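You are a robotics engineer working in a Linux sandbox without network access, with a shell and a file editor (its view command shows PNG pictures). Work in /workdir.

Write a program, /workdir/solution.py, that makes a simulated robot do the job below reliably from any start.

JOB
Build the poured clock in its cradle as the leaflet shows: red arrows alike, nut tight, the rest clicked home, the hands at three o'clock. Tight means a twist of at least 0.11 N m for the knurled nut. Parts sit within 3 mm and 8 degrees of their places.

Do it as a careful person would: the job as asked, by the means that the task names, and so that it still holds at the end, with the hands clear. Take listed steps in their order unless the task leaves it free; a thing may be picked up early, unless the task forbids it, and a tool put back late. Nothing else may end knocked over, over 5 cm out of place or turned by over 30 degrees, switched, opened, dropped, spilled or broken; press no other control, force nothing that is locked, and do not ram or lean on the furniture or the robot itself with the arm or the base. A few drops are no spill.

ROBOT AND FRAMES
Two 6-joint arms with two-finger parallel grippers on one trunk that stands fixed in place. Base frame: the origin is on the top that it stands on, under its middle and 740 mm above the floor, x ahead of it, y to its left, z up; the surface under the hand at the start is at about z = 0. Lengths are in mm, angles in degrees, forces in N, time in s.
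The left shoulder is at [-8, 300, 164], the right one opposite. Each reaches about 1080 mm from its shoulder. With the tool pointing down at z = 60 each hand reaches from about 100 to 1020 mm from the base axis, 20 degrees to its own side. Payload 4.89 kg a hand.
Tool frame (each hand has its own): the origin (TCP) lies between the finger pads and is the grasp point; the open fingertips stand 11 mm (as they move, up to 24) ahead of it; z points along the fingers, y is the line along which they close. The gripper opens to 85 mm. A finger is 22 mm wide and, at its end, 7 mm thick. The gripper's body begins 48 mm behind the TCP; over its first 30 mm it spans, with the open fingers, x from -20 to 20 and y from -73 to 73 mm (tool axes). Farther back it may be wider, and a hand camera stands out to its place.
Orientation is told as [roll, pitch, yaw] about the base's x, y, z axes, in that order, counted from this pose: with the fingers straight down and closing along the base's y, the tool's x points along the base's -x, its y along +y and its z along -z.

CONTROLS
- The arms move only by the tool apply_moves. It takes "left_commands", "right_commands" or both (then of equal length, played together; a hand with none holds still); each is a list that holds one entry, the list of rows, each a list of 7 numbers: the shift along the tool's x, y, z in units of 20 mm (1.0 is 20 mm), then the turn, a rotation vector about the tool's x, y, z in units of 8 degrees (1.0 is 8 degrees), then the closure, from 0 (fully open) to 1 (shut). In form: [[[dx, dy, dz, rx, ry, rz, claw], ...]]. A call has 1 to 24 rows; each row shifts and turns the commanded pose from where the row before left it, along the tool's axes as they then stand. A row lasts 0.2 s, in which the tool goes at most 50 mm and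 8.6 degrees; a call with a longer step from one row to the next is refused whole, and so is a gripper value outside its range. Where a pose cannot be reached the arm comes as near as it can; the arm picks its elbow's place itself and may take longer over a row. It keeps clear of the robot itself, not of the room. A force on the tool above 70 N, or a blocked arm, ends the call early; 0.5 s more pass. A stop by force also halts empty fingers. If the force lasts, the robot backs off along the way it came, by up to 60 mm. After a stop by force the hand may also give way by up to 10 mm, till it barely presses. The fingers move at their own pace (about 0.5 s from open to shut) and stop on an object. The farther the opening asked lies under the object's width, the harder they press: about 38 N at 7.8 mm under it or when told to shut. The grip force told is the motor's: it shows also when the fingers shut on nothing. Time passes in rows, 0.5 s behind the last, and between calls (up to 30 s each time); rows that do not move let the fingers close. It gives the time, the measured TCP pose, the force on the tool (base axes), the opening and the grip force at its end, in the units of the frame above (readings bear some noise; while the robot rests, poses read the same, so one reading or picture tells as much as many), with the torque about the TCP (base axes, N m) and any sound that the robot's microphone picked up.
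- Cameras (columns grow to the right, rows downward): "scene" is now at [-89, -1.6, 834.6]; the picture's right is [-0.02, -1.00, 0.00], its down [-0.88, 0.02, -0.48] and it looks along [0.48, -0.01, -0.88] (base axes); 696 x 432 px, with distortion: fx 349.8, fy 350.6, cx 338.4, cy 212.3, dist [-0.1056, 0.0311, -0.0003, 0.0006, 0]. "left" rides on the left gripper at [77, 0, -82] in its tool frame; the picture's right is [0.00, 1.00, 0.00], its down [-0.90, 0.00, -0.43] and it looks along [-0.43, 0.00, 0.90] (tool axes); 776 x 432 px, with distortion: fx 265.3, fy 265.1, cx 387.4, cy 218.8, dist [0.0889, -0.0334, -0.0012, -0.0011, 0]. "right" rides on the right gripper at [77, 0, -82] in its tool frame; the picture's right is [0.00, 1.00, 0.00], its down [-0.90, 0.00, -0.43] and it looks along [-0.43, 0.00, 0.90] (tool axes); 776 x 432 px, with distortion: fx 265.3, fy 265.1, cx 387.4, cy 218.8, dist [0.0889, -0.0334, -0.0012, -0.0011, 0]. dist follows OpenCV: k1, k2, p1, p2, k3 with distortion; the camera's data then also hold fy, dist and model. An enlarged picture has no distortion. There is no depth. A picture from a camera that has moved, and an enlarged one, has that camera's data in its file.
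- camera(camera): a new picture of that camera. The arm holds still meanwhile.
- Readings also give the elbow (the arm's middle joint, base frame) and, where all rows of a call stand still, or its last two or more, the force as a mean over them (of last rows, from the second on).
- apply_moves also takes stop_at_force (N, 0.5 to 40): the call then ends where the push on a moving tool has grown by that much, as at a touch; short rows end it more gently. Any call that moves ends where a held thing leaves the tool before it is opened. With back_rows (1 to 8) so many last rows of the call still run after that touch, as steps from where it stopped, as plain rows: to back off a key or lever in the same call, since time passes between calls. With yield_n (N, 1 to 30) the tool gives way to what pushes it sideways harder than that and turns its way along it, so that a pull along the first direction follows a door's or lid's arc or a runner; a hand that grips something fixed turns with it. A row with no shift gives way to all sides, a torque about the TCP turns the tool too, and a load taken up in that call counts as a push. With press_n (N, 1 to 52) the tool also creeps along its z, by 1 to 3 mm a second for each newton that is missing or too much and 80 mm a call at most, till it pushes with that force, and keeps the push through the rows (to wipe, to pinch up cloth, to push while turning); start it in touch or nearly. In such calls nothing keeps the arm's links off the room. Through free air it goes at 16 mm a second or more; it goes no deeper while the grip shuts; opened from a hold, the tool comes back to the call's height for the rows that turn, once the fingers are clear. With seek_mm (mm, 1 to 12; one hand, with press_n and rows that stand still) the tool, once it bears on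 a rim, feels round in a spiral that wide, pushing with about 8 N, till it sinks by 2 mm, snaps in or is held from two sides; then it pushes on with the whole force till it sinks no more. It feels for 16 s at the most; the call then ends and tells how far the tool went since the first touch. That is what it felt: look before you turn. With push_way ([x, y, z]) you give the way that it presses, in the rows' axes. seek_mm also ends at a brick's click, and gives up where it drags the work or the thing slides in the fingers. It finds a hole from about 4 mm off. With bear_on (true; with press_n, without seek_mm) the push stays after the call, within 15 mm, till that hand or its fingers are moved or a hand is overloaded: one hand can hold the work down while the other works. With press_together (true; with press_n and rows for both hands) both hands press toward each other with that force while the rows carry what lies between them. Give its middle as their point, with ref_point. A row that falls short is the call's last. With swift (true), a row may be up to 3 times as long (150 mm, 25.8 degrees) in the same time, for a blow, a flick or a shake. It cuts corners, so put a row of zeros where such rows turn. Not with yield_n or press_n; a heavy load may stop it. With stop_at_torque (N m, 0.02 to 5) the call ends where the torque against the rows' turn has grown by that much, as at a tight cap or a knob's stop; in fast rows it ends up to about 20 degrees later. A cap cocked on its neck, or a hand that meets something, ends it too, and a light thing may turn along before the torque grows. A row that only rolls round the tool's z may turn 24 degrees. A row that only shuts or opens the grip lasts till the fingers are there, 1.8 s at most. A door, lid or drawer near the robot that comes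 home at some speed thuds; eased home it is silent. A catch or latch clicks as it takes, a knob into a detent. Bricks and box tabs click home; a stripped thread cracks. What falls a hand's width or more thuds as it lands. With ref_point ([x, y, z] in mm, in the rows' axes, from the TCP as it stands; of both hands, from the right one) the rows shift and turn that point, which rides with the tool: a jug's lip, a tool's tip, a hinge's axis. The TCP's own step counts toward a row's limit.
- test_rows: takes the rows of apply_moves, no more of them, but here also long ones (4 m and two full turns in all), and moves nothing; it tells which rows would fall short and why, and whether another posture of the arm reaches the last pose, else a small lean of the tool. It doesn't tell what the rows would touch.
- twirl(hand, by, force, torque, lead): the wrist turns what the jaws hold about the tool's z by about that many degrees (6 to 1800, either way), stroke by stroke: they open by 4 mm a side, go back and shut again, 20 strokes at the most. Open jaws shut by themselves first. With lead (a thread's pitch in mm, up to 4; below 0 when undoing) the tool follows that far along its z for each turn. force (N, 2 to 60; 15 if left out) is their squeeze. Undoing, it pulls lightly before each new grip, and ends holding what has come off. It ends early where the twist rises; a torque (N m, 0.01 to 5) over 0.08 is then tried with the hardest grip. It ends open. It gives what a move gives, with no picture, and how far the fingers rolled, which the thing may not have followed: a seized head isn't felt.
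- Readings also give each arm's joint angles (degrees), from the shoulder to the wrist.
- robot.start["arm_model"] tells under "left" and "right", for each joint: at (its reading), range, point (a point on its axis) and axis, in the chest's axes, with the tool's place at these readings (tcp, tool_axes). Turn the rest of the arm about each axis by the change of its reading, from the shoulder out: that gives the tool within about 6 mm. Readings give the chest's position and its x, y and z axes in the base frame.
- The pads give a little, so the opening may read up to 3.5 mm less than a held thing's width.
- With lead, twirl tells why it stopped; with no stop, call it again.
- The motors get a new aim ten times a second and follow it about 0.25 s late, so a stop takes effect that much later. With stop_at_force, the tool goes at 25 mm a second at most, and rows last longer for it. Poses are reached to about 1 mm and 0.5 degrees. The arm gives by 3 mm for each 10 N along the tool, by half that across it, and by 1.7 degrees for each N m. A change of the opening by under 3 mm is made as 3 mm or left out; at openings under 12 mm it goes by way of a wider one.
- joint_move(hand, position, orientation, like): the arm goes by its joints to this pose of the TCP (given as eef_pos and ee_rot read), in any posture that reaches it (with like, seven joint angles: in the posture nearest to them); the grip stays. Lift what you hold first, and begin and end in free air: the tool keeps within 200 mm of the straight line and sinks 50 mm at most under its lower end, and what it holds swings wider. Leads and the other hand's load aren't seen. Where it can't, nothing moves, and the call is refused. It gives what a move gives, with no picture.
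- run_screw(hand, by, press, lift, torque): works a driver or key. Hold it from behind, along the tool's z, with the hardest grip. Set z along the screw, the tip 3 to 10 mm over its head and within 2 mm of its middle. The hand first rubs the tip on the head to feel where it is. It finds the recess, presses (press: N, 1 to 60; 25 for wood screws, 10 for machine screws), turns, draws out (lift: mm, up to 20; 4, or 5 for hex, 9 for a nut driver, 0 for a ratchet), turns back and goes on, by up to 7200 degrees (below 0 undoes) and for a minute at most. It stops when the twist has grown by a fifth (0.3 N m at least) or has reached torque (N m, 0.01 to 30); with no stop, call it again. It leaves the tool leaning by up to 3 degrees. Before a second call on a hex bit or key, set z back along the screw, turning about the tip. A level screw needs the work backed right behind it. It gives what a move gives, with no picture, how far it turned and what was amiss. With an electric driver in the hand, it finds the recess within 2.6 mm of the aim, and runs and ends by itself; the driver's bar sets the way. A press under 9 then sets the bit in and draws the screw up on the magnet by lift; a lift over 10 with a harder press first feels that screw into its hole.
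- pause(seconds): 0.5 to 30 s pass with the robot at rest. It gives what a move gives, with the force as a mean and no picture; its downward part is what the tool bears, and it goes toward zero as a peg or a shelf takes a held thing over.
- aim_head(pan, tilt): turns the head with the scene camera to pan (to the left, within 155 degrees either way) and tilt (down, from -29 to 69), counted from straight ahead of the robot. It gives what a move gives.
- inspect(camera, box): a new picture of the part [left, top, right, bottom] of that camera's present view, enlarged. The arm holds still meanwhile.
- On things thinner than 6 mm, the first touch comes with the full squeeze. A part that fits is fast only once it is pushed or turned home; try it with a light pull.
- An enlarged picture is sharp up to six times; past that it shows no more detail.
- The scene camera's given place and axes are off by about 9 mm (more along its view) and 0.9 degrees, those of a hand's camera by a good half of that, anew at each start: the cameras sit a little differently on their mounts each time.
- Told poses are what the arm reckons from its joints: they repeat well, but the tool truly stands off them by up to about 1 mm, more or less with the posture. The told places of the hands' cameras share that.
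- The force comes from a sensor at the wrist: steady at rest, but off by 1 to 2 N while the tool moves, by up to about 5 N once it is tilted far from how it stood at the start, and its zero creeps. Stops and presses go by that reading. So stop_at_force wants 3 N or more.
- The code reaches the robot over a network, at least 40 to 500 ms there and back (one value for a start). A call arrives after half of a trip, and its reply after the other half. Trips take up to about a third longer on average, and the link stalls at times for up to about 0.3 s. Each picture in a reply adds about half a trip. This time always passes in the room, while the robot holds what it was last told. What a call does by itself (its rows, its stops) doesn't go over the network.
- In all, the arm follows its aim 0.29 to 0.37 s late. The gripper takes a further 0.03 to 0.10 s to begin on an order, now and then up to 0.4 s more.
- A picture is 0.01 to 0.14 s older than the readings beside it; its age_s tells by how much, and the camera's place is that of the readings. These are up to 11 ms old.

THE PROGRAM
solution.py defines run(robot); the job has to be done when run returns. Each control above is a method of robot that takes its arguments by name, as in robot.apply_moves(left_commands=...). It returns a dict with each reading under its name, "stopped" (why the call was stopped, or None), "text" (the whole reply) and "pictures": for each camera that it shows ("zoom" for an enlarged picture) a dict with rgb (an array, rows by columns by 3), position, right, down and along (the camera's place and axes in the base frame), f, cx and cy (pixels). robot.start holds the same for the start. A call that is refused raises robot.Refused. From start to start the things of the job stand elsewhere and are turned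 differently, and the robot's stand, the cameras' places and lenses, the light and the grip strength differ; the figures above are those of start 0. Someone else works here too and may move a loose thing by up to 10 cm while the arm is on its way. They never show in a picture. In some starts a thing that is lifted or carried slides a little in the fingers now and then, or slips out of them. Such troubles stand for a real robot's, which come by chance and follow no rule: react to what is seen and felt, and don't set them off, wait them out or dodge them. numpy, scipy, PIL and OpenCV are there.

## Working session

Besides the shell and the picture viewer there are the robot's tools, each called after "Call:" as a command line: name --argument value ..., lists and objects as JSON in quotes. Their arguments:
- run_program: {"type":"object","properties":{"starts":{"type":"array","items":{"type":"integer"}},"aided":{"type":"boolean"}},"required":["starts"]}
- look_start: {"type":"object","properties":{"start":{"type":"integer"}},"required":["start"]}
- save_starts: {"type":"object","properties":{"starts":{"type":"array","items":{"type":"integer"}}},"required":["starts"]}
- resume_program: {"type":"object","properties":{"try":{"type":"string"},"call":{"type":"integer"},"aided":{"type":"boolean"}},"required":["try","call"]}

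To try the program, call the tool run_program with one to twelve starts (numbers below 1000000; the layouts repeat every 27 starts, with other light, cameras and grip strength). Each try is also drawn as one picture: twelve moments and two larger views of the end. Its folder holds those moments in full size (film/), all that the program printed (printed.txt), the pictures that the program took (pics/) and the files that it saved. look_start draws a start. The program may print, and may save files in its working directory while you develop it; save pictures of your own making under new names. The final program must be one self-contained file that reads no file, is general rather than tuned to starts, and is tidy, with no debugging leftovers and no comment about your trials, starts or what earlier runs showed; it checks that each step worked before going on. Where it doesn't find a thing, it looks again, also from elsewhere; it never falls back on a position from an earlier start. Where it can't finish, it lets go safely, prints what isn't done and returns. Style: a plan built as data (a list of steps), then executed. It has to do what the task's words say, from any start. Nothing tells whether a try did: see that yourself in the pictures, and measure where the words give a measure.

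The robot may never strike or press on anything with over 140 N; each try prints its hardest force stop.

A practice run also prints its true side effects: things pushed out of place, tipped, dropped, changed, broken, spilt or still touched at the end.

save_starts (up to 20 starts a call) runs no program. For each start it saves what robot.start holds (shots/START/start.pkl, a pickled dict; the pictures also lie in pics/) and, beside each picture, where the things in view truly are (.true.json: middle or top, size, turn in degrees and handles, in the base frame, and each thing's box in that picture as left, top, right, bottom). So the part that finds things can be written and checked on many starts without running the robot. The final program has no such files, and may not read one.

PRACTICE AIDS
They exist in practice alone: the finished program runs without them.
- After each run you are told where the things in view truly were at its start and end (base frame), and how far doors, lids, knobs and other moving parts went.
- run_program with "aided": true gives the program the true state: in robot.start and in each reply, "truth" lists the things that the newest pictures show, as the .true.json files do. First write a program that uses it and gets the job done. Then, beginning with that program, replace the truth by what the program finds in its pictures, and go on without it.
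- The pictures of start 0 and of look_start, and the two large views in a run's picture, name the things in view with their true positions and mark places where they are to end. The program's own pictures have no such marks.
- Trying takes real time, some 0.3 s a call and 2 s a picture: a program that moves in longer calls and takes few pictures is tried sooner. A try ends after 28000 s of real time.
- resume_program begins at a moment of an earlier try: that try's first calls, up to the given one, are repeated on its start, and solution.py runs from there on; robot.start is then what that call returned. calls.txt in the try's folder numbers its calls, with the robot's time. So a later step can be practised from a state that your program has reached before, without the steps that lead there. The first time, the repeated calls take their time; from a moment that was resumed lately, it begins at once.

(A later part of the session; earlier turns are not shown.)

```bash
cd /workdir && cat src/50_plan.py src/55_handle.py
```

```text
# ---------------------------------------------------------------- planning grips

@dataclass(eq=False)
class Hold:
    """A way for the pads to bear on a part, in the part's frame.

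    They must cover at least so much of a line that runs midway between them. They close across the part's axis
    unless a direction is given. To fit the part or pass it on, they must keep within the free heights.
    """

    width: float
    line: np.ndarray
    least: float
    free: tuple = (-np.inf, np.inf)
    closing: np.ndarray = None
    cost: float = 0.0


def round_hold(width, low, high, least, *free):
    return Hold(width, np.outer((low, high), UP), least, free)


BODY = {SMALL: round_hold(13, 0, 8, 4, 2.0, np.inf), LARGE: round_hold(18, 0, 8, 4, 2.0, np.inf),
        NUT: round_hold(19.6, 0, 8, 4, 0.8, np.inf), WASHER: round_hold(24, -3, 3, 2.2, -7.0, np.inf),
        CAP: round_hold(12, 0, 6, 3.5, 0.8, np.inf), MOVEMENT: round_hold(56, 0, 16, 6, 2.5, np.inf),
        HOUR_HAND: round_hold(16, 0, 6.5, 3.5, 0.8, np.inf), MINUTE_HAND: round_hold(16, 0, 6.5, 3.5, 0.8, np.inf)}
BY_THE_PEG = round_hold(6, -6, 0, 3.5, -np.inf, -1.4)
PITCHES = (0, 12, -12, 24, -24, 36, -36, 48, -48)


def any_holds(thing):
    """All holds by which a part can be lifted, never mind how it then sits in the fingers."""
    kind = thing.kind
    holds = [replace(BODY[kind], free=(-np.inf, np.inf))] + [BY_THE_PEG] * (kind in (SMALL, LARGE))
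    if abs(thing.tilt - 90) < 15:
        across = unit(np.cross(UP, thing.pose.R[2]))
        for skew in np.radians((15, 30, 45, 60, 75, 90, 105, 120, 135, 150, 165)):
            closing, along = across * np.cos(skew) + UP * np.sin(skew), UP * np.cos(skew) - across * np.sin(skew)
            depths = kind.points @ closing
            ends = np.array([kind.points[edge].mean(0) for edge in (depths < depths.min() + 0.3, depths > depths.max() - 0.3)])
            length = np.ptp(ends @ along) + 3
            holds.append(Hold(np.ptp(depths), ends.mean(0) + np.outer((-length / 2, length / 2), along), length - 0.1,
                              closing=closing, cost=1 + 2.5 * abs(np.sin(2 * skew))))
    return holds


@dataclass
class Grip:
    """A tool pose at which to shut the fingers from a gap, and the part's pose in the tool after that."""

    pose: Pose
    held: Pose
    hold: Hold
    gap: float
    near: Pose = None
    away: Pose = None

    @property
    def slant(self):
        """Angle between the fingers and the part's axis."""
        return lean_of(-self.held.R[:, 2])

    def tool_for(self, pose):
        """The tool pose that brings the held part to a pose."""
        return holding(self.held.p, pose.p, pose.R @ self.held.R.T)


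def head_grip(kind):
    """The grip in which a hand takes a marker squarely by its head."""
    hold = BODY[kind]
    return Grip(None, Pose((tip_ahead(hold.width) + hold.free[0] + 0.5) * UP, tool_down(0).T), hold, hold.width + 11)


def grip_yaws(thing, hold):
    if hold.closing is not None:
        return bearing(thing.pose.R @ hold.closing) + vec(-90, 90)
    if thing.kind.symmetry:
        return thing.pose.yaw + np.arange(0, 360, 90 if thing.kind.symmetry == 4 else 180)
    if min(thing.tilt, 180 - thing.tilt) < 9:
        return np.arange(0, 360, 15)
    return bearing(thing.pose.R[:, 2]) + vec(0, 180)


def grips_with(obstacles, thing, hold, axes, play):
    """Yields the best few grips with these tool axes and so much play on either side of the part, with their costs."""
    part = axes.T @ thing.pose.R
    if hold.closing is None:
        part = Rotation.from_rotvec(np.cross(part[:, 2], unit(part[:, 2] * (1, 0, 1)))).as_matrix() @ part
    tip, centre, line = tip_ahead(hold.width), hold.line.mean(0), part @ (hold.line[1] - hold.line[0])
    places = np.array([(x, 0, tip - depth) for x in range(-14, 15) for depth in np.arange(-1, 13, 0.4)])
    spots = (places[:, None, None] + np.linspace(-0.5, 0.5, 17)[:, None, None] * line
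             + np.outer((-2.6, 2.6, -3.8, 3.8, -5, 5), unit(np.cross(line, vec(0, 1, 0)))))
    on_pad = (np.abs(spots[..., 0]) <= PAD / 2) & (spots[..., 2] <= tip)
    corners = np.array([(x, 0, z) for x in (-PAD / 2, PAD / 2) for z in (tip, tip - 30)])
    heights = (corners - places[:, None]) @ part[:, 2] + centre[2]
    good = ((on_pad[..., :2].all(-1).mean(1) * norm(line) >= hold.least)
            & (heights.min(1) >= hold.free[0]) & (heights.max(1) <= hold.free[1]))
    if not good.any():
        return
    places, gap = places[good], hold.width + 2 * play
    origins = thing.pose.to_base(centre) - places @ axes.T
    points = finger_skin(round(gap), round(hold.width)) @ axes.T
    beside = clearances(obstacles, points, origins + 3 * UP, 3.4)
    below = clearances(obstacles, points[points[:, 2] < points[:, 2].min() + 1], origins, 1.0)
    cost = 10 * (1 - on_pad[good].mean((1, 2))) + 0.05 * np.abs(places[:, 0]) + 1.2 * (3.4 - beside)
    for low, high in ((-14, -5), (-4, 4), (5, 14)):
        choice = np.flatnonzero((places[:, 0] >= low) & (places[:, 0] <= high) & (below > 0.45) & (beside > 1.0))
        if len(choice):
            i = choice[cost[choice].argmin()]
            yield cost[i], Grip(Pose(origins[i], axes), Pose(places[i] - part @ centre, part), hold, gap)


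class Planner:
    """Chooses hands, grips and places that the arms can reach and the room allows."""

    def __init__(self, rig, room):
        self.rig, self.room = rig, room
        self.failed = []

    def allows(self, hand, pose, gap, but=None, rise=0.0):
        """Whether a hand can be at a pose, and come down to it from higher up."""
        arm, obstacles = self.rig.arms[hand], self.room.obstacles(but)
        if not (arm.can_take(pose) and arm.can_take(pose.shifted(rise * UP))):
            return False
        if clearance([solid for solid in obstacles if solid not in self.room.robot], arm.knuckles(pose)).min() < 65:
            return False
        points = pose.to_base(hand_skin(round(gap), 3))
        return swept(obstacles, points) > 0.2 and swept(obstacles, points + 3 * UP, rise * UP) > 0.8

    def with_ways(self, hand, thing, grip):
        """The grip with a pose to come in from and one to go out to, or None where there is no such way."""
        if not self.allows(hand, grip.pose, grip.gap, thing):
            return None
        obstacles, back = self.room.obstacles(thing), -grip.pose.R[:, 2]
        points = grip.pose.to_base(hand_skin(round(grip.gap), 3)) + 2 * UP

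        def open_to(shift):
            return self.allows(hand, grip.pose.shifted(shift), grip.gap, thing, rise=70) and swept(obstacles, points, shift) > 0.8

        back = next(filter(open_to, (45 * back, 85 * back)), None)
        if back is None:
            return None
        load = thing.pose.to_base(thing.kind.points) + 2 * UP
        least = min(swept(obstacles, load) - 0.3, 1.0)
        for out in [25 * UP, back] + [2 * UP + 45 * heading(angle) for angle in range(0, 360, 30)]:
            if min(swept(obstacles, load, out), swept(obstacles, load + out, 90 * UP)) > least and open_to(out):
                return replace(grip, near=grip.pose.shifted(back), away=grip.pose.shifted(out))
        return None

    def picks(self, thing, holds, drawback, pitches=PITCHES):
        """Yields hands with grips that they can make, best first; drawback gives a further cost, or None to rule one out."""
        obstacles = [solid for solid in self.room.obstacles(thing) if solid.distance(thing.middle) < thing.kind.reach + 80]
        queue, order = [], counter()

        def note(cost, work, *arguments):
            heapq.heappush(queue, (cost, next(order), work, arguments))

        def place(cost, hold, axes, play):
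            hands = [hand for hand in HANDS if self.rig.arms[hand].room(holding(20 * UP, thing.middle, axes)) > 0]
            for (more, grip), hand in product(grips_with(obstacles, thing, hold, axes, play) if hands else [], hands):
                tried = sum(norm(pose.p - grip.pose.p) < 8 and abs(pose.R[:, 1] @ axes[:, 1]) > 0.9 for pose in self.failed)
                note(cost + more + 1.5 * tried + apart(thing.middle, self.rig.arms[hand].base) / 400, check, hand, grip)

        def check(cost, hand, grip):
            if (more := drawback(hand, grip)) is not None and (grip := self.with_ways(hand, thing, grip)):
                note(cost + more, None, hand, grip)

        for hold in holds:
            for yaw, pitch, play in product(grip_yaws(thing, hold), pitches, (4.5, 3.0)):
                note(hold.cost + 0.08 * abs(pitch) + 0.004 * abs(wrap(yaw)) + 4.5 - play, place, hold, tool_axes(yaw, pitch), play)
        while queue:
            cost, _, work, arguments = heapq.heappop(queue)
            if work:
                work(cost, *arguments)
            else:
                yield arguments

    def placings(self, hand, grip, poses, rise):
        """Yields those of some poses that a hand can bring its part to, each with the lowest tool pose over it."""
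        tips = grip.held.to_local(finger_skin(round(grip.gap), round(grip.hold.width)))[:, 2].min()
        tools = [(pose, grip.tool_for(pose).shifted(max(0.6 - tips, 0) * UP)) for pose in poses]
        for pose, tool in sorted(tools, key=lambda pair: abs(lean_and_yaw(pair[1].R)[1]) - 0.3 * apart(pair[0].p, self.rig.arms[hand].base)):
            if self.allows(hand, tool, grip.gap, rise=rise):
                yield pose, tool

    def free_spots(self, kind, near):
        """Places on the bare table where a part is easy to take again, the best first."""
        room = self.room
        spots = np.array([room.cradle.to_base(vec(x, y, 0)) for x in range(-240, 121, 20) for y in range(-420, 421, 20)])
        others = [solid for solid in room.obstacles() if solid is not room.table]
        space = np.minimum(*(clearance(others, spots + z * UP) for z in (3, 65))) - kind.reach
        from_bases = np.array([[apart(spot, arm.base) for arm in self.rig.arms.values()] for spot in spots])
        from_cradle = np.linalg.norm(spots - room.cradle.p, axis=1)
        good = (space > 20) & (spots[:, 0] > 120) & (from_cradle > CLOCK_ZONE + 40) & (from_bases.min(1) > 255)
        cost = np.linalg.norm(spots - near, axis=1) / 100 + 0.15 * np.maximum(45 - space, 0) + np.maximum(from_bases.max(1) - 680, 0) / 40
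        return spots[good][np.argsort(cost[good])]

    def rests(self, hand, kind, grip):
        """Yields tool poses in which a hand can leave the part that it holds on the table, as stably as it can."""
        stable = (0, 90) if kind in (SMALL, LARGE) else (0, 180) if kind in (NUT, WASHER) else (0,)
        options = []
        for pitch in range(-60, 61, 6):
            axes = tool_axes(0, pitch)
            lowest = (grip.held.to_base(kind.points) @ axes[2]).min()
            drop = max(lowest - (finger_skin(round(grip.gap), round(grip.hold.width)) @ axes[2]).min() + 0.6, 0)
            askew = min(abs(lean_of(axes @ grip.held.R[:, 2]) - tilt) for tilt in stable)
            options.append((askew / 8 + abs(pitch) / 30 + drop, pitch, drop - lowest))
        spots = self.free_spots(kind, self.rig.aim[hand].p)[:40:4]
        for (_, pitch, height), spot, yaw in product(sorted(options)[:4], spots, (0, 60, -60, 120, -120, 180)):
            axes = tool_axes(yaw, pitch)
            pose = Pose(at_height(spot - axes @ grip.held.to_base(kind.middle), height), axes)
            if self.allows(hand, pose, grip.gap, rise=70):
                yield pose


# ---------------------------------------------------------------- handling the small parts

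@dataclass
class Seats:
    """The poses in which a part may be at home; it starts down lead above one and counts as in from loose above it."""

    kind: Kind
    poses: list
    lead: float
    loose: float

    @classmethod
    def round(cls, kind, points, lead, loose):
        return cls(kind, [flat_pose(point, yaw) for point in points for yaw in range(0, 360, 30)], lead, loose)


class Handler:
    """Picks parts up, passes them from hand to hand, brings them to their seats and puts them down."""

    def __init__(self, rig, scout):
        self.rig, self.scout, self.room = rig, scout, scout.room
        self.planner = Planner(rig, scout.room)
        self.loads = {}

    def fetch(self, seats):
        """Gets a part into a hand in a grip in which it can go to one of its seats; tells which hand."""
        kind = seats.kind
        for _ in range(6):
            awkward = []
            for thing in self.scout.each(lambda thing: thing.kind is kind):
                if hand := self.take_for(thing, seats):
                    return hand
                awkward.append(thing)
            if not any(self.set_aside(thing) for thing in awkward) and not any(self.work_free(thing) for thing in awkward):
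                self.scout.search(kind)
        raise Trouble(f"found no {kind.name} that can be picked up")

    def take_for(self, thing, seats):
        """Takes a standing part as it stands, and a lying marker by its peg for the other hand to take its head."""
        kind, planner = thing.kind, self.planner

        def gets_home(hand, grip):
            return next(planner.placings(hand, grip, seats.poses, seats.lead), None) is not None

        def drawback(hand, grip):
            off_axis = grip.slant > 4 or abs(grip.held.p[0]) > 0.6
            return None if kind is NUT and off_axis or not gets_home(hand, grip) else 0.06 * grip.slant

        if thing.tilt < 50:
            return self.take(thing, planner.picks(thing, [BODY[kind]], drawback))
        if kind not in (SMALL, LARGE) or abs(thing.tilt - 90) > 12:
            return None
        givers = [hand for hand in HANDS if gets_home(OTHER[hand], head_grip(kind))]
        picks = planner.picks(thing, [BY_THE_PEG], lambda hand, grip: 0.5 * (grip.held.p[0] < 0) if hand in givers else None, [0])
        giver = self.take(thing, picks)
        return giver and self.hand_over(giver)

    def take(self, thing, picks):
        """Makes the first of some grips that the robot has a way to; tells with which hand, or None."""
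        for hand, grip in islice(picks, 20):
            self.rig.park(OTHER[hand])
            if path := self.rig.route(hand, grip.near, [grip.pose.shifted(-5 * UP), grip.away]):
                self.rig.set_gap(hand, grip.gap)
                self.rig.follow(hand, path, rest=2)
                self.confirm(hand, thing, grip.near)
                self.grasp(hand, thing, grip)
                return hand
        return None

    def confirm(self, hand, thing, pose):
        """Makes sure from a hand's pose just short of a part that the part has stayed where it was."""
        self.rig.settle(hand, pose)
        if not self.scout.still_there(hand, thing):
            again = self.scout.examine(thing)
            if not again or again.kind is not thing.kind or norm(again.pose.p - thing.pose.p) > 2:
                raise Trouble(f"the {thing.kind.name} is no longer where it was")
            self.rig.park(OTHER[hand])
            self.rig.travel(hand, pose, rest=2)
            self.rig.settle(hand, pose)

    def grasp(self, hand, thing, grip):
        rig = self.rig
        if rig.touch(hand, grip.pose, step=5) > 1.5 or not self.fits(rig.grip(hand, 0), grip):
            self.planner.failed.append(grip.pose)
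            rig.grip(hand, grip.gap)
            rig.move(hand, grip.near, step=10)
            raise Trouble(f"the fingers did not get hold of the {thing.kind.name}")
        off = rig.pose(hand).to_local(grip.pose.p) * (thing.kind is not NUT, 0, 1)
        self.room.forget(thing)
        self.loads[hand] = thing.kind, replace(grip, held=grip.held.shifted(off))
        self.planner.failed.append(grip.pose)
        rig.move(hand, grip.away, step=8)
        self.check_load(hand)
        self.planner.failed.pop()

    @staticmethod
    def fits(gap, grip):
        """Whether the fingers stand as far apart as a grip should leave them."""
        return grip.hold.width - (3.6 if grip.hold.closing is None else 7.5) < gap < grip.hold.width + 2

    def check_load(self, hand):
        kind, grip = self.loads[hand]
        if not self.fits(self.rig.gap(hand), grip):
            raise Lost(f"the {kind.name} is no longer in the fingers")

    def hand_over(self, giver):
        """Holds a marker out by its peg, head slanting up, for the other hand to take; tells that hand."""
        rig, taker = self.rig, OTHER[giver]
        kind, giving = self.loads[giver]
        taking, lean = head_grip(kind), turn(heading(0), 45 * SIDE[giver])
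        axis = lean @ UP
        axes = max((lean.T @ tool_down(yaw) for yaw in (90, -90)), key=lambda axes: axes @ giving.held.R[:, 2] @ axis)
        for point in self.meeting_points(giver):
            offer, take = holding(giving.held.p, point, axes), holding(taking.held.p, point, lean @ tool_down(0))
            ready = take.shifted(35 * axis)
            if rig.arms[giver].can_take(offer) and rig.arms[taker].can_take(ready) and (path := rig.route(giver, offer)):
                rig.follow(giver, path, rest=2)
                if path := rig.route(taker, ready, [take]):
                    break
        else:
            raise Trouble("the hands have no place to meet")
        rig.set_gap(taker, taking.gap)
        rig.follow(taker, path, rest=2)
        rig.settle(giver, offer)
        rig.settle(taker, ready)
        self.check_load(giver)
        if rig.touch(taker, take, step=5) > 1.5 or not self.fits(rig.grip(taker, 0), taking):
            rig.grip(taker, taking.gap)
            rig.move(taker, ready.shifted(30 * axis), step=15)
            raise Trouble(f"the {taker} hand did not get hold of the marker's head")
        self.loads = {taker: (kind, taking)}
        rig.grip(giver, 16)
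        rig.move(giver, offer.shifted(-50 * axes[:, 2] - 8 * axis), step=20)
        self.check_load(taker)
        return taker

    def meeting_points(self, giver):
        """Points low over the table and beside the clock, from where a marker would not fall far."""
        points = [self.room.cradle.to_base(vec(-20, y, 140)) for y in (-170, 170)]
        return sorted(points, key=lambda point: abs(point[1] - 60 * SIDE[giver])) + [vec(330, 0, 200)]

    def insert(self, hand, seats):
        """Lowers the held part into a seat, feeling for the hole where it meets a rim; tells the pose that it has gone to."""
        rig, (kind, grip) = self.rig, self.loads[hand]
        rig.park(OTHER[hand])
        for home, down in islice(self.planner.placings(hand, grip, seats.poses, seats.lead), 12):
            over = grip.tool_for(home.shifted(seats.lead * UP))
            if path := rig.route(hand, over.shifted(25 * UP), [down]):
                break
        else:
            raise Trouble(f"the {hand} hand has no way to the {kind.name}'s seat")
        rig.follow(hand, path, rest=2)
        if kind in (SMALL, LARGE):
            shift = self.scout.find_socket(hand, home.p) - home.p
            home, over, down = (pose.shifted(shift) for pose in (home, over, down))
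        rig.move(hand, over, step=10, rest=2)
        rig.settle(hand, over)
        self.check_load(hand)
        clicks = rig.clicks
        for seeks in range(4):
            rig.touch(hand, Pose(at_height(rig.aim[hand].p, down.p[2] - 2), down.R))
            if rig.clicks > clicks or rig.pose(hand).p[2] - down.p[2] < seats.loose + 0.5 * seeks:
                return home
            if seeks < 3:
                rig.press(hand, 9, rows=4, seek_mm=4)
        rig.withdraw(hand, (seats.lead + 10) * UP)
        raise Trouble(f"the {kind.name} does not go into its seat")

    def let_go(self, hand, shift=35 * UP):
        _, grip = self.loads.pop(hand)
        self.rig.grip(hand, grip.gap)
        self.rig.withdraw(hand, shift)

    def set_aside(self, thing):
        """Moves a part to an open place on the table; tells whether it could be picked up at all."""
        hand = self.take(thing, self.planner.picks(thing, any_holds(thing), lambda hand, grip: 0))
        if hand:
            self.put_down(hand)
        return bool(hand)

    def put_down(self, hand):
        rig, (kind, grip) = self.rig, self.loads[hand]
        rig.park(OTHER[hand])
        for pose in islice(self.planner.rests(hand, kind, grip), 20):
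            if path := rig.route(hand, pose.shifted(25 * UP), [pose]):
                rig.follow(hand, path, rest=1)
                self.check_load(hand)
                rig.touch(hand, pose.shifted(-1.5 * UP), step=5)
                rig.move(hand, rig.aim[hand].shifted(0.5 * UP))
                now = rig.pose(hand)
                self.room.add(Thing(kind, Pose(now.to_base(grip.held.p), now.R @ grip.held.R)))
                return self.let_go(hand, -45 * now.R[:, 2])
        raise Trouble(f"there is no place to put the {kind.name} down")

    def work_free(self, thing):
        """Makes room round a part that the fingers cannot get at; tells whether anything could be done."""
        def in_the_way(other):
            return other.kind is not STRANGER and 8 < norm(other.middle - thing.middle) < other.kind.reach + 45

        return any(self.set_aside(other) for other in self.scout.each(in_the_way))

    def empty_hands(self):
        """Puts down whatever a hand still holds, and notes where a part was lost."""
        rig = self.rig
        for hand, (kind, grip) in list(self.loads.items()):
            try:
                if rig.gap(hand) < 2:
                    raise Lost(f"the {kind.name} is gone")
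                self.loads[hand] = kind, replace(grip, hold=replace(grip.hold, width=rig.gap(hand)))
                self.put_down(hand)
            except Lost:
                self.scout.leads.append(at_height(rig.pose(hand).p, 0))
                self.loads.pop(hand, None)
                rig.grip(hand, grip.gap)
```

```bash
cd /workdir && cat src/58_face.py src/60_build.py; cat dev/full.py dev/mk.sh dev/build.sh dev/proxy_head.py dev/proxy_tail.py dev/st.sh dev/lg.sh dev/ed.py
```

```text
# ---------------------------------------------------------------- carrying the face

class FaceCarry:
    """One trip of the face to the shaft, squeezed by its rim between the sides of both hands' open fingers."""

    GAP, LIFT, SQUEEZE = 60.0, 50.0, 14.0
    RADIUS = np.sqrt(FACE_RADIUS ** 2 - (GAP / 2) ** 2) + PAD / 2

    def __init__(self, rig, planner, face, goal):
        self.rig, self.planner, self.face, self.goal = rig, planner, face, goal
        self.swing = float(np.clip(wrap(goal.yaw - face.yaw), -90, 90))
        self.side, self.radius, self.zero = 90.0, self.RADIUS + 8, None

    def hands(self, share, lift, aside=0 * UP):
        """Both hands' poses a share of the way along, their cameras looking inwards."""
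        side = self.side + self.swing * (share - 0.5)
        centre = self.face.p + (self.goal.p - self.face.p) * share + aside
        centre = centre + (lift + tip_ahead(self.GAP) - FACE_THICKNESS - 3) * UP
        return {h: Pose(centre + SIDE[h] * self.radius * heading(side), tool_down(side + 180 * (h == "left"))) for h in HANDS}

    def paths(self, shares):
        poses = [self.hands(share, self.LIFT) for share in shares]
        return {h: [pose[h] for pose in poses] for h in HANDS}

    @property
    def shares(self):
        return np.linspace(0, 1, int(max(apart(self.face.p, self.goal.p) / 14, abs(self.swing) / 3.5, 1)) + 2)

    def approach(self):
        """Brings the hands to opposite sides of the face, from where both can make the whole trip."""
        rig = self.rig
        for self.side in sorted(range(30, 151, 10), key=lambda side: abs(side - 90)):
            ends = [self.hands(0, 0), self.hands(1, 0)]
            if not all(self.planner.allows(h, end[h], self.GAP, rise=70) for end, h in product(ends, HANDS)):
                continue
            with suppress(Trouble):
                for hand in HANDS:
                    rig.park(hand)
                for hand in HANDS:
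                    rig.set_gap(hand, self.GAP)
                    rig.travel(hand, self.hands(0, 70)[hand], rest=2)
                way = self.paths(self.shares)
                if rig.can_follow({h: [ends[0][h], *way[h], ends[1][h]] for h in HANDS}):
                    return
        raise Trouble("the hands cannot reach round the face")

    def squeeze(self, share):
        """The smaller of the forces with which the hands press on the rim."""
        inward = heading(self.side + self.swing * (share - 0.5))
        return min(SIDE[h] * (self.rig.force(h) - self.zero[h]) @ inward for h in HANDS)

    def take(self):
        rig = self.rig
        seen, rings = face_from_rings([rig.look(hand, self.face.p, 1.2) for hand in HANDS], self.face)
        if rings < 6 or apart(seen.p, self.face.p) > 3:
            raise Trouble("the face is no longer where it was")
        rig.move_both(self.hands(0, 25), 25)
        if rig.move_both(self.hands(0, 0), 5, rest=2, stop_at_force=6):
            raise Trouble("the fingers met something beside the face")
        self.zero = {h: rig.force(h) for h in HANDS}
        for self.radius in self.RADIUS + vec(1, -1, -3, -4, -5, -6, -7, -8, -9):
            rig.move_both(self.hands(0, 0), 1.5, rest=2)
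            if self.squeeze(0) > self.SQUEEZE:
                return
        raise Trouble("the hands get no hold on the face")

    def lower(self, share, aside=0 * UP):
        """Lets the face down till it bears on something; tells whether that is all the way."""
        self.rig.move_both(self.hands(share, -3, aside), 4, stop_at_force=6)
        return self.rig.aim["left"].p[2] - self.hands(share, 0)["left"].p[2] < 3

    def carry(self):
        rig = self.rig
        rig.move_both(self.hands(0, self.LIFT), 8, rest=2)
        if self.squeeze(0) < self.SQUEEZE / 2:
            raise Trouble("the face did not come along")
        stopped = rig.play(self.paths(self.shares[1:]), rest=2)
        if stopped or self.squeeze(1) < self.SQUEEZE / 3:
            raise Trouble("the face did not arrive over the shaft")
        for aside in [0 * UP, *circle(1.5, 5), *circle(3.5, 8)]:
            rig.move_both(self.hands(1, self.LIFT - 5, aside), 10)
            if self.lower(1, aside):
                return
        raise Trouble("the face does not go over the shaft")

    def take_back(self):
        """Returns the face from wherever it has got to on its way."""
        middle = (self.rig.aim["left"].p + self.rig.aim["right"].p) / 2
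        share = min(self.shares, key=lambda share: apart(self.face.p + (self.goal.p - self.face.p) * share, middle))
        self.rig.move_both(self.hands(share, self.LIFT), 8)
        self.rig.play(self.paths(self.shares[self.shares <= share][::-1]))
        self.lower(0)

    def let_go(self):
        rig = self.rig
        rig.play({h: [Pose(rig.aim[h].to_base(vec(out, 0, 0)), rig.aim[h].R) for out in (1, 2, 3, 5, 8, 12, 16)] for h in HANDS})
        rig.move_both({h: rig.aim[h].shifted(80 * UP) for h in HANDS}, 30)

    def run(self):
        self.approach()
        try:
            self.take()
            try:
                self.carry()
            except Trouble:
                self.take_back()
                raise
        finally:
            self.let_go()


# ---------------------------------------------------------------- the job

PIN_TOP, THREAD_START = 100.5, 78.0
HOME_HEIGHT = {WASHER: FACE_TOP, NUT: 72.0, HOUR_HAND: 82.0, MINUTE_HAND: 89.0, CAP: 95.5}
NUT_TORQUE = 0.16


class Builder:
    """The steps of the job. Each checks its own result, raises Trouble if that is wanting, and can be taken up again."""

    def __init__(self, robot):
        self.rig = Rig(robot)
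        self.scout = Scout(self.rig)
        self.room = self.handler = None
        self.free_sockets = {LARGE: [0, 3, 6, 9], SMALL: [1, 2, 4, 5, 7, 8, 10, 11]}
        self.unfastened = None
        self.fitted = {}

    def look_round(self):
        self.scout.find_fixtures()
        self.room, self.handler = self.scout.room, Handler(self.rig, self.scout)
        self.room.fixed.append(Solid.rod(self.scout.find_face(), 0, 0, 52, -FACE_TOP, -FACE_THICKNESS))
        self.scout.survey()

    def clear_cradle(self):
        """Moves aside the parts that the face would cover."""
        def covered_later(thing):
            return thing.kind is not MOVEMENT and apart(thing.middle, self.room.cradle.p) < CLOCK_ZONE

        for _ in range(5):
            self.scout.look_round(self.room.cradle.p, self.scout.side + vec(45, 135, -135, -45))
            moved = {thing: self.handler.set_aside(thing) for thing in self.scout.each(covered_later)}
            stuck = [thing for thing in moved if not moved[thing] and apart(thing.middle, self.room.cradle.p) < PLATE_RADIUS + 5]
            if not stuck and not any(moved.values()):
                return
            if not any(moved.values()) and not any(self.handler.work_free(thing) for thing in stuck):
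                break
        raise Trouble("a part cannot be got out of the cradle")

    def seat_movement(self):
        cradle = self.room.cradle
        poses = [flat_pose(at_height(cradle.p, NEST_FLOOR), cradle.yaw + turned) for turned in (0, 90, 180, 270)]
        self.note(MOVEMENT, self.place(Seats(MOVEMENT, poses, 18, 3)))

    def lay_face(self):
        goal = flat_pose(at_height(self.room.cradle.p, FACE_TOP), self.room.cradle.yaw)
        for _ in range(4):
            face = self.scout.find_face()
            if apart(face.p, goal.p) < 3 and abs(wrap(face.yaw - goal.yaw)) < 3:
                return
            FaceCarry(self.rig, self.handler.planner, face, goal).run()
            self.room.face = goal
        raise Trouble("the face does not lie as the cradle's arrow shows")

    def thread_washer(self):
        self.note(WASHER, self.place(Seats.round(WASHER, [self.on_shaft(FACE_TOP)], PIN_TOP + 5 - FACE_TOP, 5)))

    def screw_nut(self):
        rig, home = self.rig, flat_pose(self.on_shaft(HOME_HEIGHT[NUT]), 0)
        if not self.unfastened:
            self.unfastened = self.place(Seats.round(NUT, [self.on_shaft(THREAD_START)], PIN_TOP + 5 - THREAD_START, 2.5))
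        for _ in range(5):
            above = self.feel_top(NUT, home, 12, lead=25)[1]
            hand = self.come_down(home.p + (max(above, 0) + 3) * UP, NUT.width, 30, lead=25)
            tight = rig.twirl(hand, float(np.clip(360 * (above + 1), 360, 1100)), NUT_TORQUE, lead=1.0)
            rig.withdraw(hand, 30 * UP)
            if tight and abs(above) < 2:
                self.unfastened = None
                return self.note(NUT, home)
        raise Trouble("the nut does not get tight")

    def measure_face(self):
        face, cradle = self.scout.find_face(), self.room.cradle
        if apart(face.p, cradle.p) > 3 or abs(wrap(face.yaw - cradle.yaw)) > 6:
            raise Trouble("the face has shifted in the cradle")

    def set_marker(self, kind):
        sockets = {i: self.room.face.to_base(SOCKETS[i]) for i in self.free_sockets[kind]}
        home = self.click_in(Seats.round(kind, sockets.values(), PEG + 6, 4), gap=0)
        self.free_sockets[kind].remove(min(sockets, key=lambda i: apart(sockets[i], home.p)))

    def set_hand(self, kind, hour):
        home = flat_pose(self.on_shaft(HOME_HEIGHT[kind]), self.room.face.yaw - 30 * hour)
        self.click_in(Seats(kind, [home], PIN_TOP + 5 - home.p[2], 4), gap=8)

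    def set_cap(self):
        self.click_in(Seats.round(CAP, [self.on_shaft(HOME_HEIGHT[CAP])], 10, 2.6), gap=0)

    def stand_back(self):
        for hand in HANDS:
            self.rig.park(hand)

    def on_shaft(self, height):
        return at_height(self.room.face.p, height)

    def note(self, kind, home):
        self.fitted[kind] = home
        self.room.fixed += Thing(kind, home).solids

    def place(self, seats, force=0):
        """Fetches a part, lowers it into a seat, pushes if it has not clicked, and lets go; tells where it is."""
        hand = self.handler.fetch(seats)
        clicks = self.rig.clicks
        home = self.handler.insert(hand, seats)
        if force and self.rig.clicks == clicks:
            self.rig.press(hand, force)
            self.rig.press(hand, 3, rows=5)
        self.handler.let_go(hand)
        return home

    def click_in(self, seats, gap):
        """Places a part and, until it clicks, presses on it ever harder with fingertips that stand a gap apart."""
        rig, clicks = self.rig, self.rig.clicks
        self.unfastened = home = self.unfastened or self.place(seats, force=14)
        if rig.clicks == clicks:
            hand, above = self.feel_top(seats.kind, home, gap, lead=12)
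            for force in (20, 32, 44, 52) if -2.5 < above < 4 else ():
                rig.press(hand, force, rows=10)
                if rig.clicks > clicks:
                    break
            rig.withdraw(hand, 45 * UP)
        if rig.clicks == clicks:
            hand, above = self.feel_top(seats.kind, home, gap, lead=12)
            rig.withdraw(hand, 20 * UP)
            if not -2.5 < above < 4:
                self.unfastened = None
                self.scout.leads.append(home.p)
            if not -2.5 < above < 0.6:
                raise Trouble(f"the {seats.kind.name} has not clicked home")
        self.unfastened = None
        self.note(seats.kind, home)
        return home

    def come_down(self, point, width, gap, lead):
        """Lowers a hand's fingertips, a gap apart, to where they would be at a point when shut to a width; tells the hand."""
        rig = self.rig
        for hand, yaw in product(sorted(HANDS, key=lambda h: apart(rig.aim[h].p, point)), (0, 45, -45, 90, -90)):
            pose = Pose(point + tip_ahead(width) * UP, tool_down(yaw))
            if rig.arms[hand].can_take(pose):
                rig.park(OTHER[hand])
                if rig.aim[hand].p[2] < pose.p[2] + lead:
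                    rig.withdraw(hand, (pose.p[2] + lead - rig.aim[hand].p[2]) * UP)
                if path := rig.route(hand, pose.shifted(lead * UP), [pose]):
                    rig.grip(hand, gap)
                    rig.follow(hand, path, rest=2)
                    rig.settle(hand, pose.shifted(lead * UP))
                    rig.touch(hand, pose)
                    return hand
        raise Trouble(f"no hand reaches {point.round()}")

    def feel_top(self, kind, home, gap, lead):
        """Brings fingertips down on a part; tells the hand, and how far above its home the part stands."""
        hand = self.come_down(home.p + (kind.height - 3) * UP, gap, gap, lead + 3)
        return hand, self.rig.pose(hand).p[2] - tip_ahead(gap) - home.p[2] - kind.height

    def recover(self):
        """Gets the hands empty and out of the way, and has things looked at from another side next time."""
        self.scout.side = wrap(self.scout.side + 70)
        with suppress(Trouble):
            if self.handler:
                self.handler.empty_hands()
            self.stand_back()


@dataclass
class Step:
    words: str
    action: callable
    arguments: tuple = ()


PLAN = [
    Step("find the cradle, the rack, the face and the loose parts", Builder.look_round),
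    Step("move aside what the face would cover", Builder.clear_cradle),
    Step("lay the movement in the nest", Builder.seat_movement),
    Step("lay the face on it, red arrows alike", Builder.lay_face),
    Step("put the washer on the shaft", Builder.thread_washer),
    Step("screw the nut tight", Builder.screw_nut),
    Step("check that the face has kept its place", Builder.measure_face),
    *[Step(f"click large marker {n + 1} of 4 home", Builder.set_marker, (LARGE,)) for n in range(4)],
    *[Step(f"click small marker {n + 1} of 8 home", Builder.set_marker, (SMALL,)) for n in range(8)],
    Step("click the hour hand on, pointing at three", Builder.set_hand, (HOUR_HAND, 3)),
    Step("click the minute hand on, pointing at twelve", Builder.set_hand, (MINUTE_HAND, 12)),
    Step("click the cap on", Builder.set_cap),
    Step("take the hands clear", Builder.stand_back),
]
ATTEMPTS = 6


def carry_out(builder, step):
    """Tries a step until it has worked; tells whether it has."""
    for _ in range(ATTEMPTS):
        try:
            step.action(builder, *step.arguments)
            return True
        except (Trouble, builder.rig.robot.Refused) as trouble:
            print(f"{step.words}: {trouble}")
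            builder.recover()
    return False


def run(robot):
    builder = Builder(robot)
    for number, step in enumerate(PLAN):
        if not carry_out(builder, step):
            print("Not done:", "; ".join(step.words for step in PLAN[number:]))
            return
    print("The clock is built.")
# ---- dev wrapper: checkpoints before each step, resuming, notes in the log
import sys as _sys, types as _types, io as _io
_mod=_types.ModuleType('sol'); _sys.modules['sol']=_mod
for _n,_c in list(globals().items()):
    if isinstance(_c,type) and _c.__module__==Pose.__module__ or isinstance(_c,type) and _c.__module__=='sol': _c.__module__='sol'; setattr(_mod,_n,_c)
    elif isinstance(_c,type) and _n in ('Arm Kind Solid Thing Room View Plan Patch Blob Sweep Rig Scout Hold Grip Planner Seats Handler Builder').split(): _c.__module__='sol'; setattr(_mod,_n,_c)
def _ids(): return {k.name:k for k in SMALL_KINDS+[HOUR_HAND,MINUTE_HAND,MOVEMENT]}
def save_state(b,i):
    r=b.rig.robot
    class P(_pk.Pickler):
        def persistent_id(s,o): return 'robot' if o is r else o.name if isinstance(o,Kind) else None
    with open(f'cp_{r.n}.pkl','wb') as f: P(f).dump((b,i,r.n))
def load_state(robot,path):
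    class U(_pk.Unpickler):
        def persistent_load(s,k): return robot if k=='robot' else _ids()[k]
    b,i,robot.n=U(open(path,'rb')).load(); return b,i
def _wrap(cls,name,show=lambda *a,**k:'',out=None):
    f=getattr(cls,name)
    def g(self,*a,**k):
        t0=_time.time(); log('>>',name,show(*a,**k)); r=f(self,*a,**k)
        if out: log('<<',name,out(r),f'{_time.time()-t0:.0f}s')
        return r
    setattr(cls,name,g)
def _t(t,*a,**k): return t and f'{t.kind.name} {_r(t.middle)} t{t.tilt:.0f} b{bearing(t.pose.R[:,2]) if t.tilt>9 else t.pose.yaw:.0f} fit{t.fit:.2f}'
_wrap(Scout,'examine',_t,_t); _wrap(Scout,'search',lambda k:k.name); _wrap(Scout,'still_there',out=str); _wrap(Scout,'find_face',out=lambda f:f'{_r(f.p)} {f.yaw:.1f}')
_wrap(Handler,'grasp',lambda h,t,g:f'{h} {_t(t)} w{g.hold.width:.1f} gap{g.gap:.0f} skew{g.hold.cost:.1f} lean{lean_of(-g.pose.R[:,2]):.0f} held{_r(g.held.p)} at{_r(g.pose.p)}')
for _n in ('set_aside','work_free'): _wrap(Handler,_n,_t,str)
for _n in ('hand_over','put_down'): _wrap(Handler,_n,str)
_wrap(Handler,'insert',out=lambda p:_r(p.p)); _wrap(Builder,'feel_top',out=lambda r:f'{r[1]:.1f}')
_wrap(Scout,'find_socket',lambda h,p:_r(p),_r)
_print=print
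def print(*a): log('!!',*a); _SAID.append(' '.join(map(str,a)))
_SAID=[]
def run(robot):
    global print
    cfg=dict(resume=None,stop=99,patch=None); cfg.update(globals().get('CFG',{}))
    b,i=load_state(robot,cfg['resume']) if cfg['resume'] else (Builder(robot),0)
    if cfg['patch']: cfg['patch'](b)
    try:
        for i in range(i,min(len(PLAN),cfg['stop'])):
            save_state(b,i); log('STEP',i,robot.n,PLAN[i].words,f'real{_time.time()-robot.t0:.0f}')
            if not carry_out(b,PLAN[i]): _SAID.append(f'GAVE UP at {i}'); break
        else: save_state(b,i+1); _SAID.append('DONE')
        if b.room and i>3:
            c=at_height(b.room.cradle.p,75); h,_=b.scout.stand_over(c,[vec(45,0,150)]); snap(b.rig,'end',h,c,1.4); b.stand_back()
    finally:
        print=_print; print(' | '.join(s.split(': ')[-1][:45] for s in _SAID)[-330:])
#!/bin/bash
# mk.sh ["python dict args for CFG"] [extra files] : dev build of the whole program
cd /workdir; echo "CFG=dict($1)" > tmp/cfg.py; shift
cat src/*.py dev/x1.py dev/proxy_head.py dev/spy.py dev/full.py "$@" tmp/cfg.py dev/proxy_tail.py > solution.py; python3 -m py_compile solution.py
#!/bin/bash
# build.sh [experiment.py] : dev build with logging proxy ; build.sh final : clean build
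cd /workdir
if [ "$1" = final ]; then cat src/*.py > solution.py; else cat src/*.py "$@" dev/proxy.py > solution.py; fi
python3 -m py_compile solution.py
import pickle as _pk, time as _time, traceback as _tb
_L=open('log.txt','w')
def log(*a): _L.write(' '.join(map(str,a))+'\n'); _L.flush()
def _r(x): return '['+' '.join(f'{v:.1f}' for v in x)+']'
class Proxy:
    def __init__(s,robot):
        s._r=robot; s.Refused=robot.Refused; s.start=robot.start; s.n=0; s._f=open('calls.pkl','wb'); s.truth=robot.start.get('truth'); s.t0=_time.time()
        s.known={(t['name'],tuple(t['centre'])):t for t in s.truth or []}
        _pk.dump(robot.start,s._f)
    def __getattr__(s,name):
        def f(**kw):
            s.n+=1
            try: o=getattr(s._r,name)(**kw)
            except s.Refused as e:
                log(s.n,name,'REFUSED',e); _pk.dump((s.n,name,kw,('refused',str(e))),s._f); s._f.flush(); raise
            lite=dict(o); lite['pictures']={k:{a:b for a,b in p.items() if a!='rgb'} for k,p in o.get('pictures',{}).items()}
            _pk.dump((s.n,name,kw,lite),s._f); s._f.flush()
            if o.get('truth'): s.truth=o['truth']; s.known.update({(t['name'],tuple(t['centre'])):t for t in s.truth})
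            hands=[h for h in ('left','right') if h+'_commands' in kw or kw.get('hand')==h] or (['left','right'] if name=='pause' else [])
            opt={k:v for k,v in kw.items() if not k.endswith('_commands') and k!='box'}
            t=f"{s.n} {name[:5]} t={o.get('time_s','')} {opt or ''}"
            if 'time_s' in o:
                for h in hands:
                    t+=f" {h[0].upper()}{len(kw[h+'_commands'][0]) if h+'_commands' in kw else ''} p{_r(o[h+'_eef_pos'])} r{_r(o[h+'_ee_rot'])} F{_r(o.get(h+'_mean force',o[h+'_force']))} g{o[h+'_finger_gap']}/{o[h+'_finger_force']:.0f}"
            known=('time_s','left_','right_','chest ','head pan','right joints allow','left joints allow','truth')
            extra=[l for l in o['text'].split('\n') if not l.startswith(known)] if name not in('inspect','camera') else []
            log(t,'|'.join(extra)[:400])
            return o
        return f
_run=run
def run(robot):
    p=Proxy(robot)
    try: _run(p)
    except Exception: log(_tb.format_exc()); print(_tb.format_exc()[-900:])
    print('real',round(_time.time()-p.t0),'s')
#!/bin/bash
# st.sh DIR [from-step] [to-step] : the main events
awk -v a=${2:-0} -v b=${3:-99} '/^STEP/{on=($2>=a&&$2<=b)} on' $1/log.txt | grep -E '^(STEP|>> (grasp|hand|search|put)|<< (feel|ins|set_a|work|exam|find_f|still_there F)|!!|Traceback)' | sed -e 's/small marker/sm/g; s/large marker/lg/g; s/<< examine/ex/; s/^!! [^:]*:/!!/' | awk '{k=$0; gsub(/[0-9.]+s$/,"",k); if(k!=p) print; p=k}' | cut -c1-${W:-120}
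#!/bin/bash
# lg.sh DIR [width] : the log without noise
grep -v -e SNAP -e inspe -e test_ -e '^left_' -e '^right_' -e '^chest' -e '^head' -e '^truth' -e '^stopped in' -e '^None' -e '^ID' $1/log.txt | sed -e "s/the force on the tool changed by as much as was asked; the commanded pose now lies on the row's line, as far along as the tool got/TOUCH/" -e "s/stop_at_force/saf/; s/'press_n'/pn/; s/, 'push_way': \[[^]]*\]//; s/ apply t=[0-9.]* / /; s/stopped in row/row/; s/ (\(left\|right\) hand)//; s/the \(left\|right\) tool went since the first touch/went/" | sed -e "s/stops so far: [0-9]*, the hardest at [0-9]* N|\?//" | cut -c1-${2:-300}
def sub(path,old,new,count=1):
    p='/workdir/src/'+path; s=open(p).read()
    assert s.count(old)>=1, (path,old[:60])
    assert count!=1 or s.count(old)==1, ('many',path,old[:60])
    open(p,'w').write(s.replace(old,new))
```

```bash
cd /workdir && ls runs | tr '\n' ' '; echo; ls runs/027_start52 | tr '\n' ' '; echo; ls runs/027_start52/pics 2>/dev/null | head -3; ls runs/011_start0; du -sh runs; cat dev/data.py dev/idv.py dev/spy.py dev/x1.py; nproc; free -m
```

```text
003_start0 004_start0 005_start0 006_start0 006_start1 007_start2 007_start3 007_start4 007_start5 007_start6 007_start7 008_start0 008_start1 008_start3 009_start2 010_start0 010_start1 010_start11 010_start12 010_start16 010_start17 010_start20 010_start22 010_start3 010_start5 010_start6 010_start9 011_start0 011_start1 011_start11 011_start16 011_start20 011_start22 011_start5 011_start9 012_start0 013_start0 014_start0 015_start0 016_start0 017_start0 018_start0 019_start0 020_start0 021_start1 022_start13 022_start18 022_start21 022_start25 022_start3 022_start4 023_start0 024_start0 025_start0 026_start0 027_start28 027_start30 027_start31 027_start34 027_start40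 027_start45 027_start48 027_start52 028_start31 
calls.pkl calls.txt cp_0.pkl cp_1138.pkl cp_1240.pkl cp_137.pkl cp_1377.pkl cp_1492.pkl cp_1564.pkl cp_1591.pkl cp_1620.pkl cp_1650.pkl cp_1652.pkl cp_211.pkl cp_234.pkl cp_263.pkl cp_297.pkl cp_377.pkl cp_382.pkl cp_415.pkl cp_532.pkl cp_564.pkl cp_727.pkl cp_775.pkl cp_855.pkl cp_892.pkl film.png ident.pkl log.txt printed.txt snap_1655_end.jpg snap_1655_end.pkl solution.py 
calib.pkl
calls.pkl
calls.txt
data.pkl
film.png
log.txt
printed.txt
solution.py
811M	runs
import pickle,glob,os,sys
exec(''.join(open(f).read() for f in sorted(glob.glob('/workdir/src/*.py'))))
@lru_cache(None)
def calls(d):
    f=open(d+'/calls.pkl','rb'); start=pickle.load(f); C=[]
    while True:
        try: C.append(pickle.load(f))
        except Exception: return start,C
@lru_cache(None)
def picmap(d):
    ns=[c[0] for c in calls(d)[1] if isinstance(c[3],dict) and c[3]['pictures']]
    fs=sorted([f for f in glob.glob(d+'/pics/*.png') if '/000_' not in f],key=lambda f:int(os.path.basename(f).split('_')[0]))
    return dict(zip(ns,fs[-len(ns):] if len(fs)>len(ns) else fs))
def rgb_of(d,n): return cv2.imread(picmap(d)[n])[:,:,::-1].copy()
def dataset(d):
    D,T=pickle.load(open(d+'/data.pkl','rb'))
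    for r in D: r['dir']=d
    return D,T
def view_of(r): return View(rgb_of(r['dir'],r['n']),Pose(*r['camera']),r['focal'],r['centre'],np.zeros(5))
def montage(ims,cols,size=None,out='/workdir/tmp/a.png',labels=None):
    size=size or ims[0].shape[1::-1]; L=[]
    for i,im in enumerate(ims):
        im=np.clip(im,0,255).astype(np.uint8)
        if im.ndim==2: im=np.dstack([im]*3)
        im=cv2.resize(im,size,interpolation=cv2.INTER_AREA)[:,:,::-1].copy()
        if labels: cv2.putText(im,str(labels[i]),(3,12),0,0.42,(0,0,0),3); cv2.putText(im,str(labels[i]),(3,12),0,0.42,(255,255,255),1)
        L.append(im)
    while len(L)%cols: L.append(np.zeros_like(L[0]))
    cv2.imwrite(out,np.vstack([np.hstack(L[i:i+cols]) for i in range(0,len(L),cols)]))
SETS=['/workdir/runs/'+s for s in '011_start0 011_start1 011_start5 011_start9 011_start11 011_start16 011_start20 011_start22 010_start6 010_start12 010_start17 009_start2'.split()]
def calib(d):
    f=d+'/calib.pkl'
    if not os.path.exists(f):
        D,T=dataset(d)
        v=view_of([r for r in D if r['tag']=='scene2'][0])
        rack,_=rack_in(v,flat_pose(vec(300,-100,14),0),(220,380),1.4)
        S=[]
        for r in D:
            if r['tag']=='rack':
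                v=view_of(r); s=rack_sighting(v,rack)
                if s: S.append((r['cam'],v,*s))
        m,rack=adjust_mounts(S,rack)
        pickle.dump(({h:(m[h].p,m[h].R) for h in m},rack.p,rack.yaw,len(S)),open(f,'wb'))
    m,p,yaw,n=pickle.load(open(f,'rb'))
    return {h:Pose(*m[h]) for h in m},flat_pose(p,yaw)
def cview(r): return view_of(r).mounted(calib(r['dir'])[0][r['cam']])
def tool_of(r):
    C=[c for c in calls(r['dir'])[1] if c[0]<=r['n'] and isinstance(c[3],dict) and 'time_s' in c[3]][-1][3]; h=r['cam']
    return Pose(np.array(C[h+'_eef_pos'],float),Rotation.from_euler('xyz',C[h+'_ee_rot'],degrees=True).as_matrix()@tool_down(0))
def draw(im,uv,col=(255,0,255),closed=True,th=1):
    cv2.polylines(im,[np.round(np.asarray(uv)*16).astype(np.int32).reshape(-1,1,2)],closed,col,th,cv2.LINE_AA,4)
np.set_printoptions(suppress=True,linewidth=200,precision=2)
def snapv(d,pat):
    f=sorted(glob.glob(f'{d}/snap_*{pat}.pkl'))[0]; rgb,p,R,fo,ce,H=pickle.load(open(f,'rb'))
    return View(rgb,Pose(p,R),fo,ce,np.zeros(5)),{h:(Pose(*H[h][:2]),H[h][2]) for h in H}
def side_plan(v,c,half,step,gain=1.3,grid=5):
    n=unit(at_height(v.camera.p-c,0)); fr=Pose(c,np.stack([-UP,np.cross(n,-UP),n],1))
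    pl=Plan(v,fr,half,step); im=np.clip(pl.rgb*gain,0,255).astype(np.uint8)
    for z in range(-50,150,1):
        r=int(round(pl.pixel(at_height(c,z))[0]))
        cv2.line(im,(0,r),(14 if z%grid==0 else 6,r),(255,0,255),1)
        if z%grid==0: cv2.putText(im,str(z),(16,r+4),0,0.4,(255,0,255),1)
    return pl,im
# idv.py DIR x y : pictures of identify calls near a point, with the best outline
from data import *
def recs(d): return pickle.load(open(d+'/ident.pkl','rb'))
def views_of(d,r): return [View(rgb_of(d,n),Pose(p,R),f,c,np.zeros(5)) for n,p,R,f,c in r['views']]
KN={k.name:k for k in SMALL_KINDS+[HOUR_HAND,MINUTE_HAND,MOVEMENT]}
def room_of(d,r):
    st=calls(d)[0]; chest=Pose(np.array(st['chest position']),np.array(st['chest axes']).T)
    room=Room(Pose(*r['rack']),Pose(*r['cradle']),[Arm(st['arm_model'][h],chest) for h in HANDS]); room.face=r['face'] and Pose(*r['face']); return room
if __name__=='__main__':
    d='/workdir/runs/'+sys.argv[1]; p=vec(*map(float,sys.argv[2:5])); ims=[];lab=[]
    for r in recs(d):
        if apart(r['point'],p)<12:
            for v in views_of(d,r):
                ims.append(Patch(v,p,30,0.25).view.rgb); lab.append(f"{len(r['views'])} {r['out'] and round(r['out'][3],2)}")
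    montage(ims[:15],5,labels=lab)
# ---- records what identify is given, for offline work
_identify=identify; _look=Rig.look; _ID=[]; _RB=[None]
def _spy_look(self,*a,**k):
    v=_look(self,*a,**k); v.n=self.robot.n; _RB[0]=self.robot; return v
Rig.look=_spy_look
def identify(room,views,blob):
    t0=_time.time(); t=_identify(room,views,blob)
    _ID.append(dict(views=[(v.n,v.camera.p,v.camera.R,v.focal,v.centre) for v in views],point=blob.point,kinds=[k.name for k in blob.kinds],yaws=blob.yaws,
        rack=(room.rack.p,room.rack.R),cradle=(room.cradle.p,room.cradle.R),face=room.face and (room.face.p,room.face.R),truth=_RB[0].truth,
        out=t and (t.kind.name,t.pose.p,t.pose.R,t.fit)))
    _pk.dump(_ID,open('ident.pkl','wb'))
    log('ID',len(views),t and f'{t.kind.name} {t.fit:.2f} {_r(t.middle)} tilt{t.tilt:.0f}' or _r(blob.point),f'{_time.time()-t0:.1f}s')
    return t
def truth(robot,name):
    return [t for t in robot.known.values() if t['name']==name]
def snap(rig,tag,cam,point=None,zoom=1.0):
    v=rig.look(cam,point,zoom); log('SNAP',tag,rig.robot.n)
    cv2.imwrite(f'snap_{rig.robot.n:03d}_{tag}.jpg',v.rgb[:,:,::-1])
    _pk.dump((v.rgb,v.camera.p,v.camera.R,v.focal,v.centre,{h:(rig.pose(h).p,rig.pose(h).R,rig.gap(h)) for h in HANDS}),open(f'snap_{rig.robot.n:03d}_{tag}.pkl','wb'))
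    return v
2
               total        used        free      shared  buff/cache   available
Mem:            3984         266        3816          13          51        3718
Swap:              0           0           0
```

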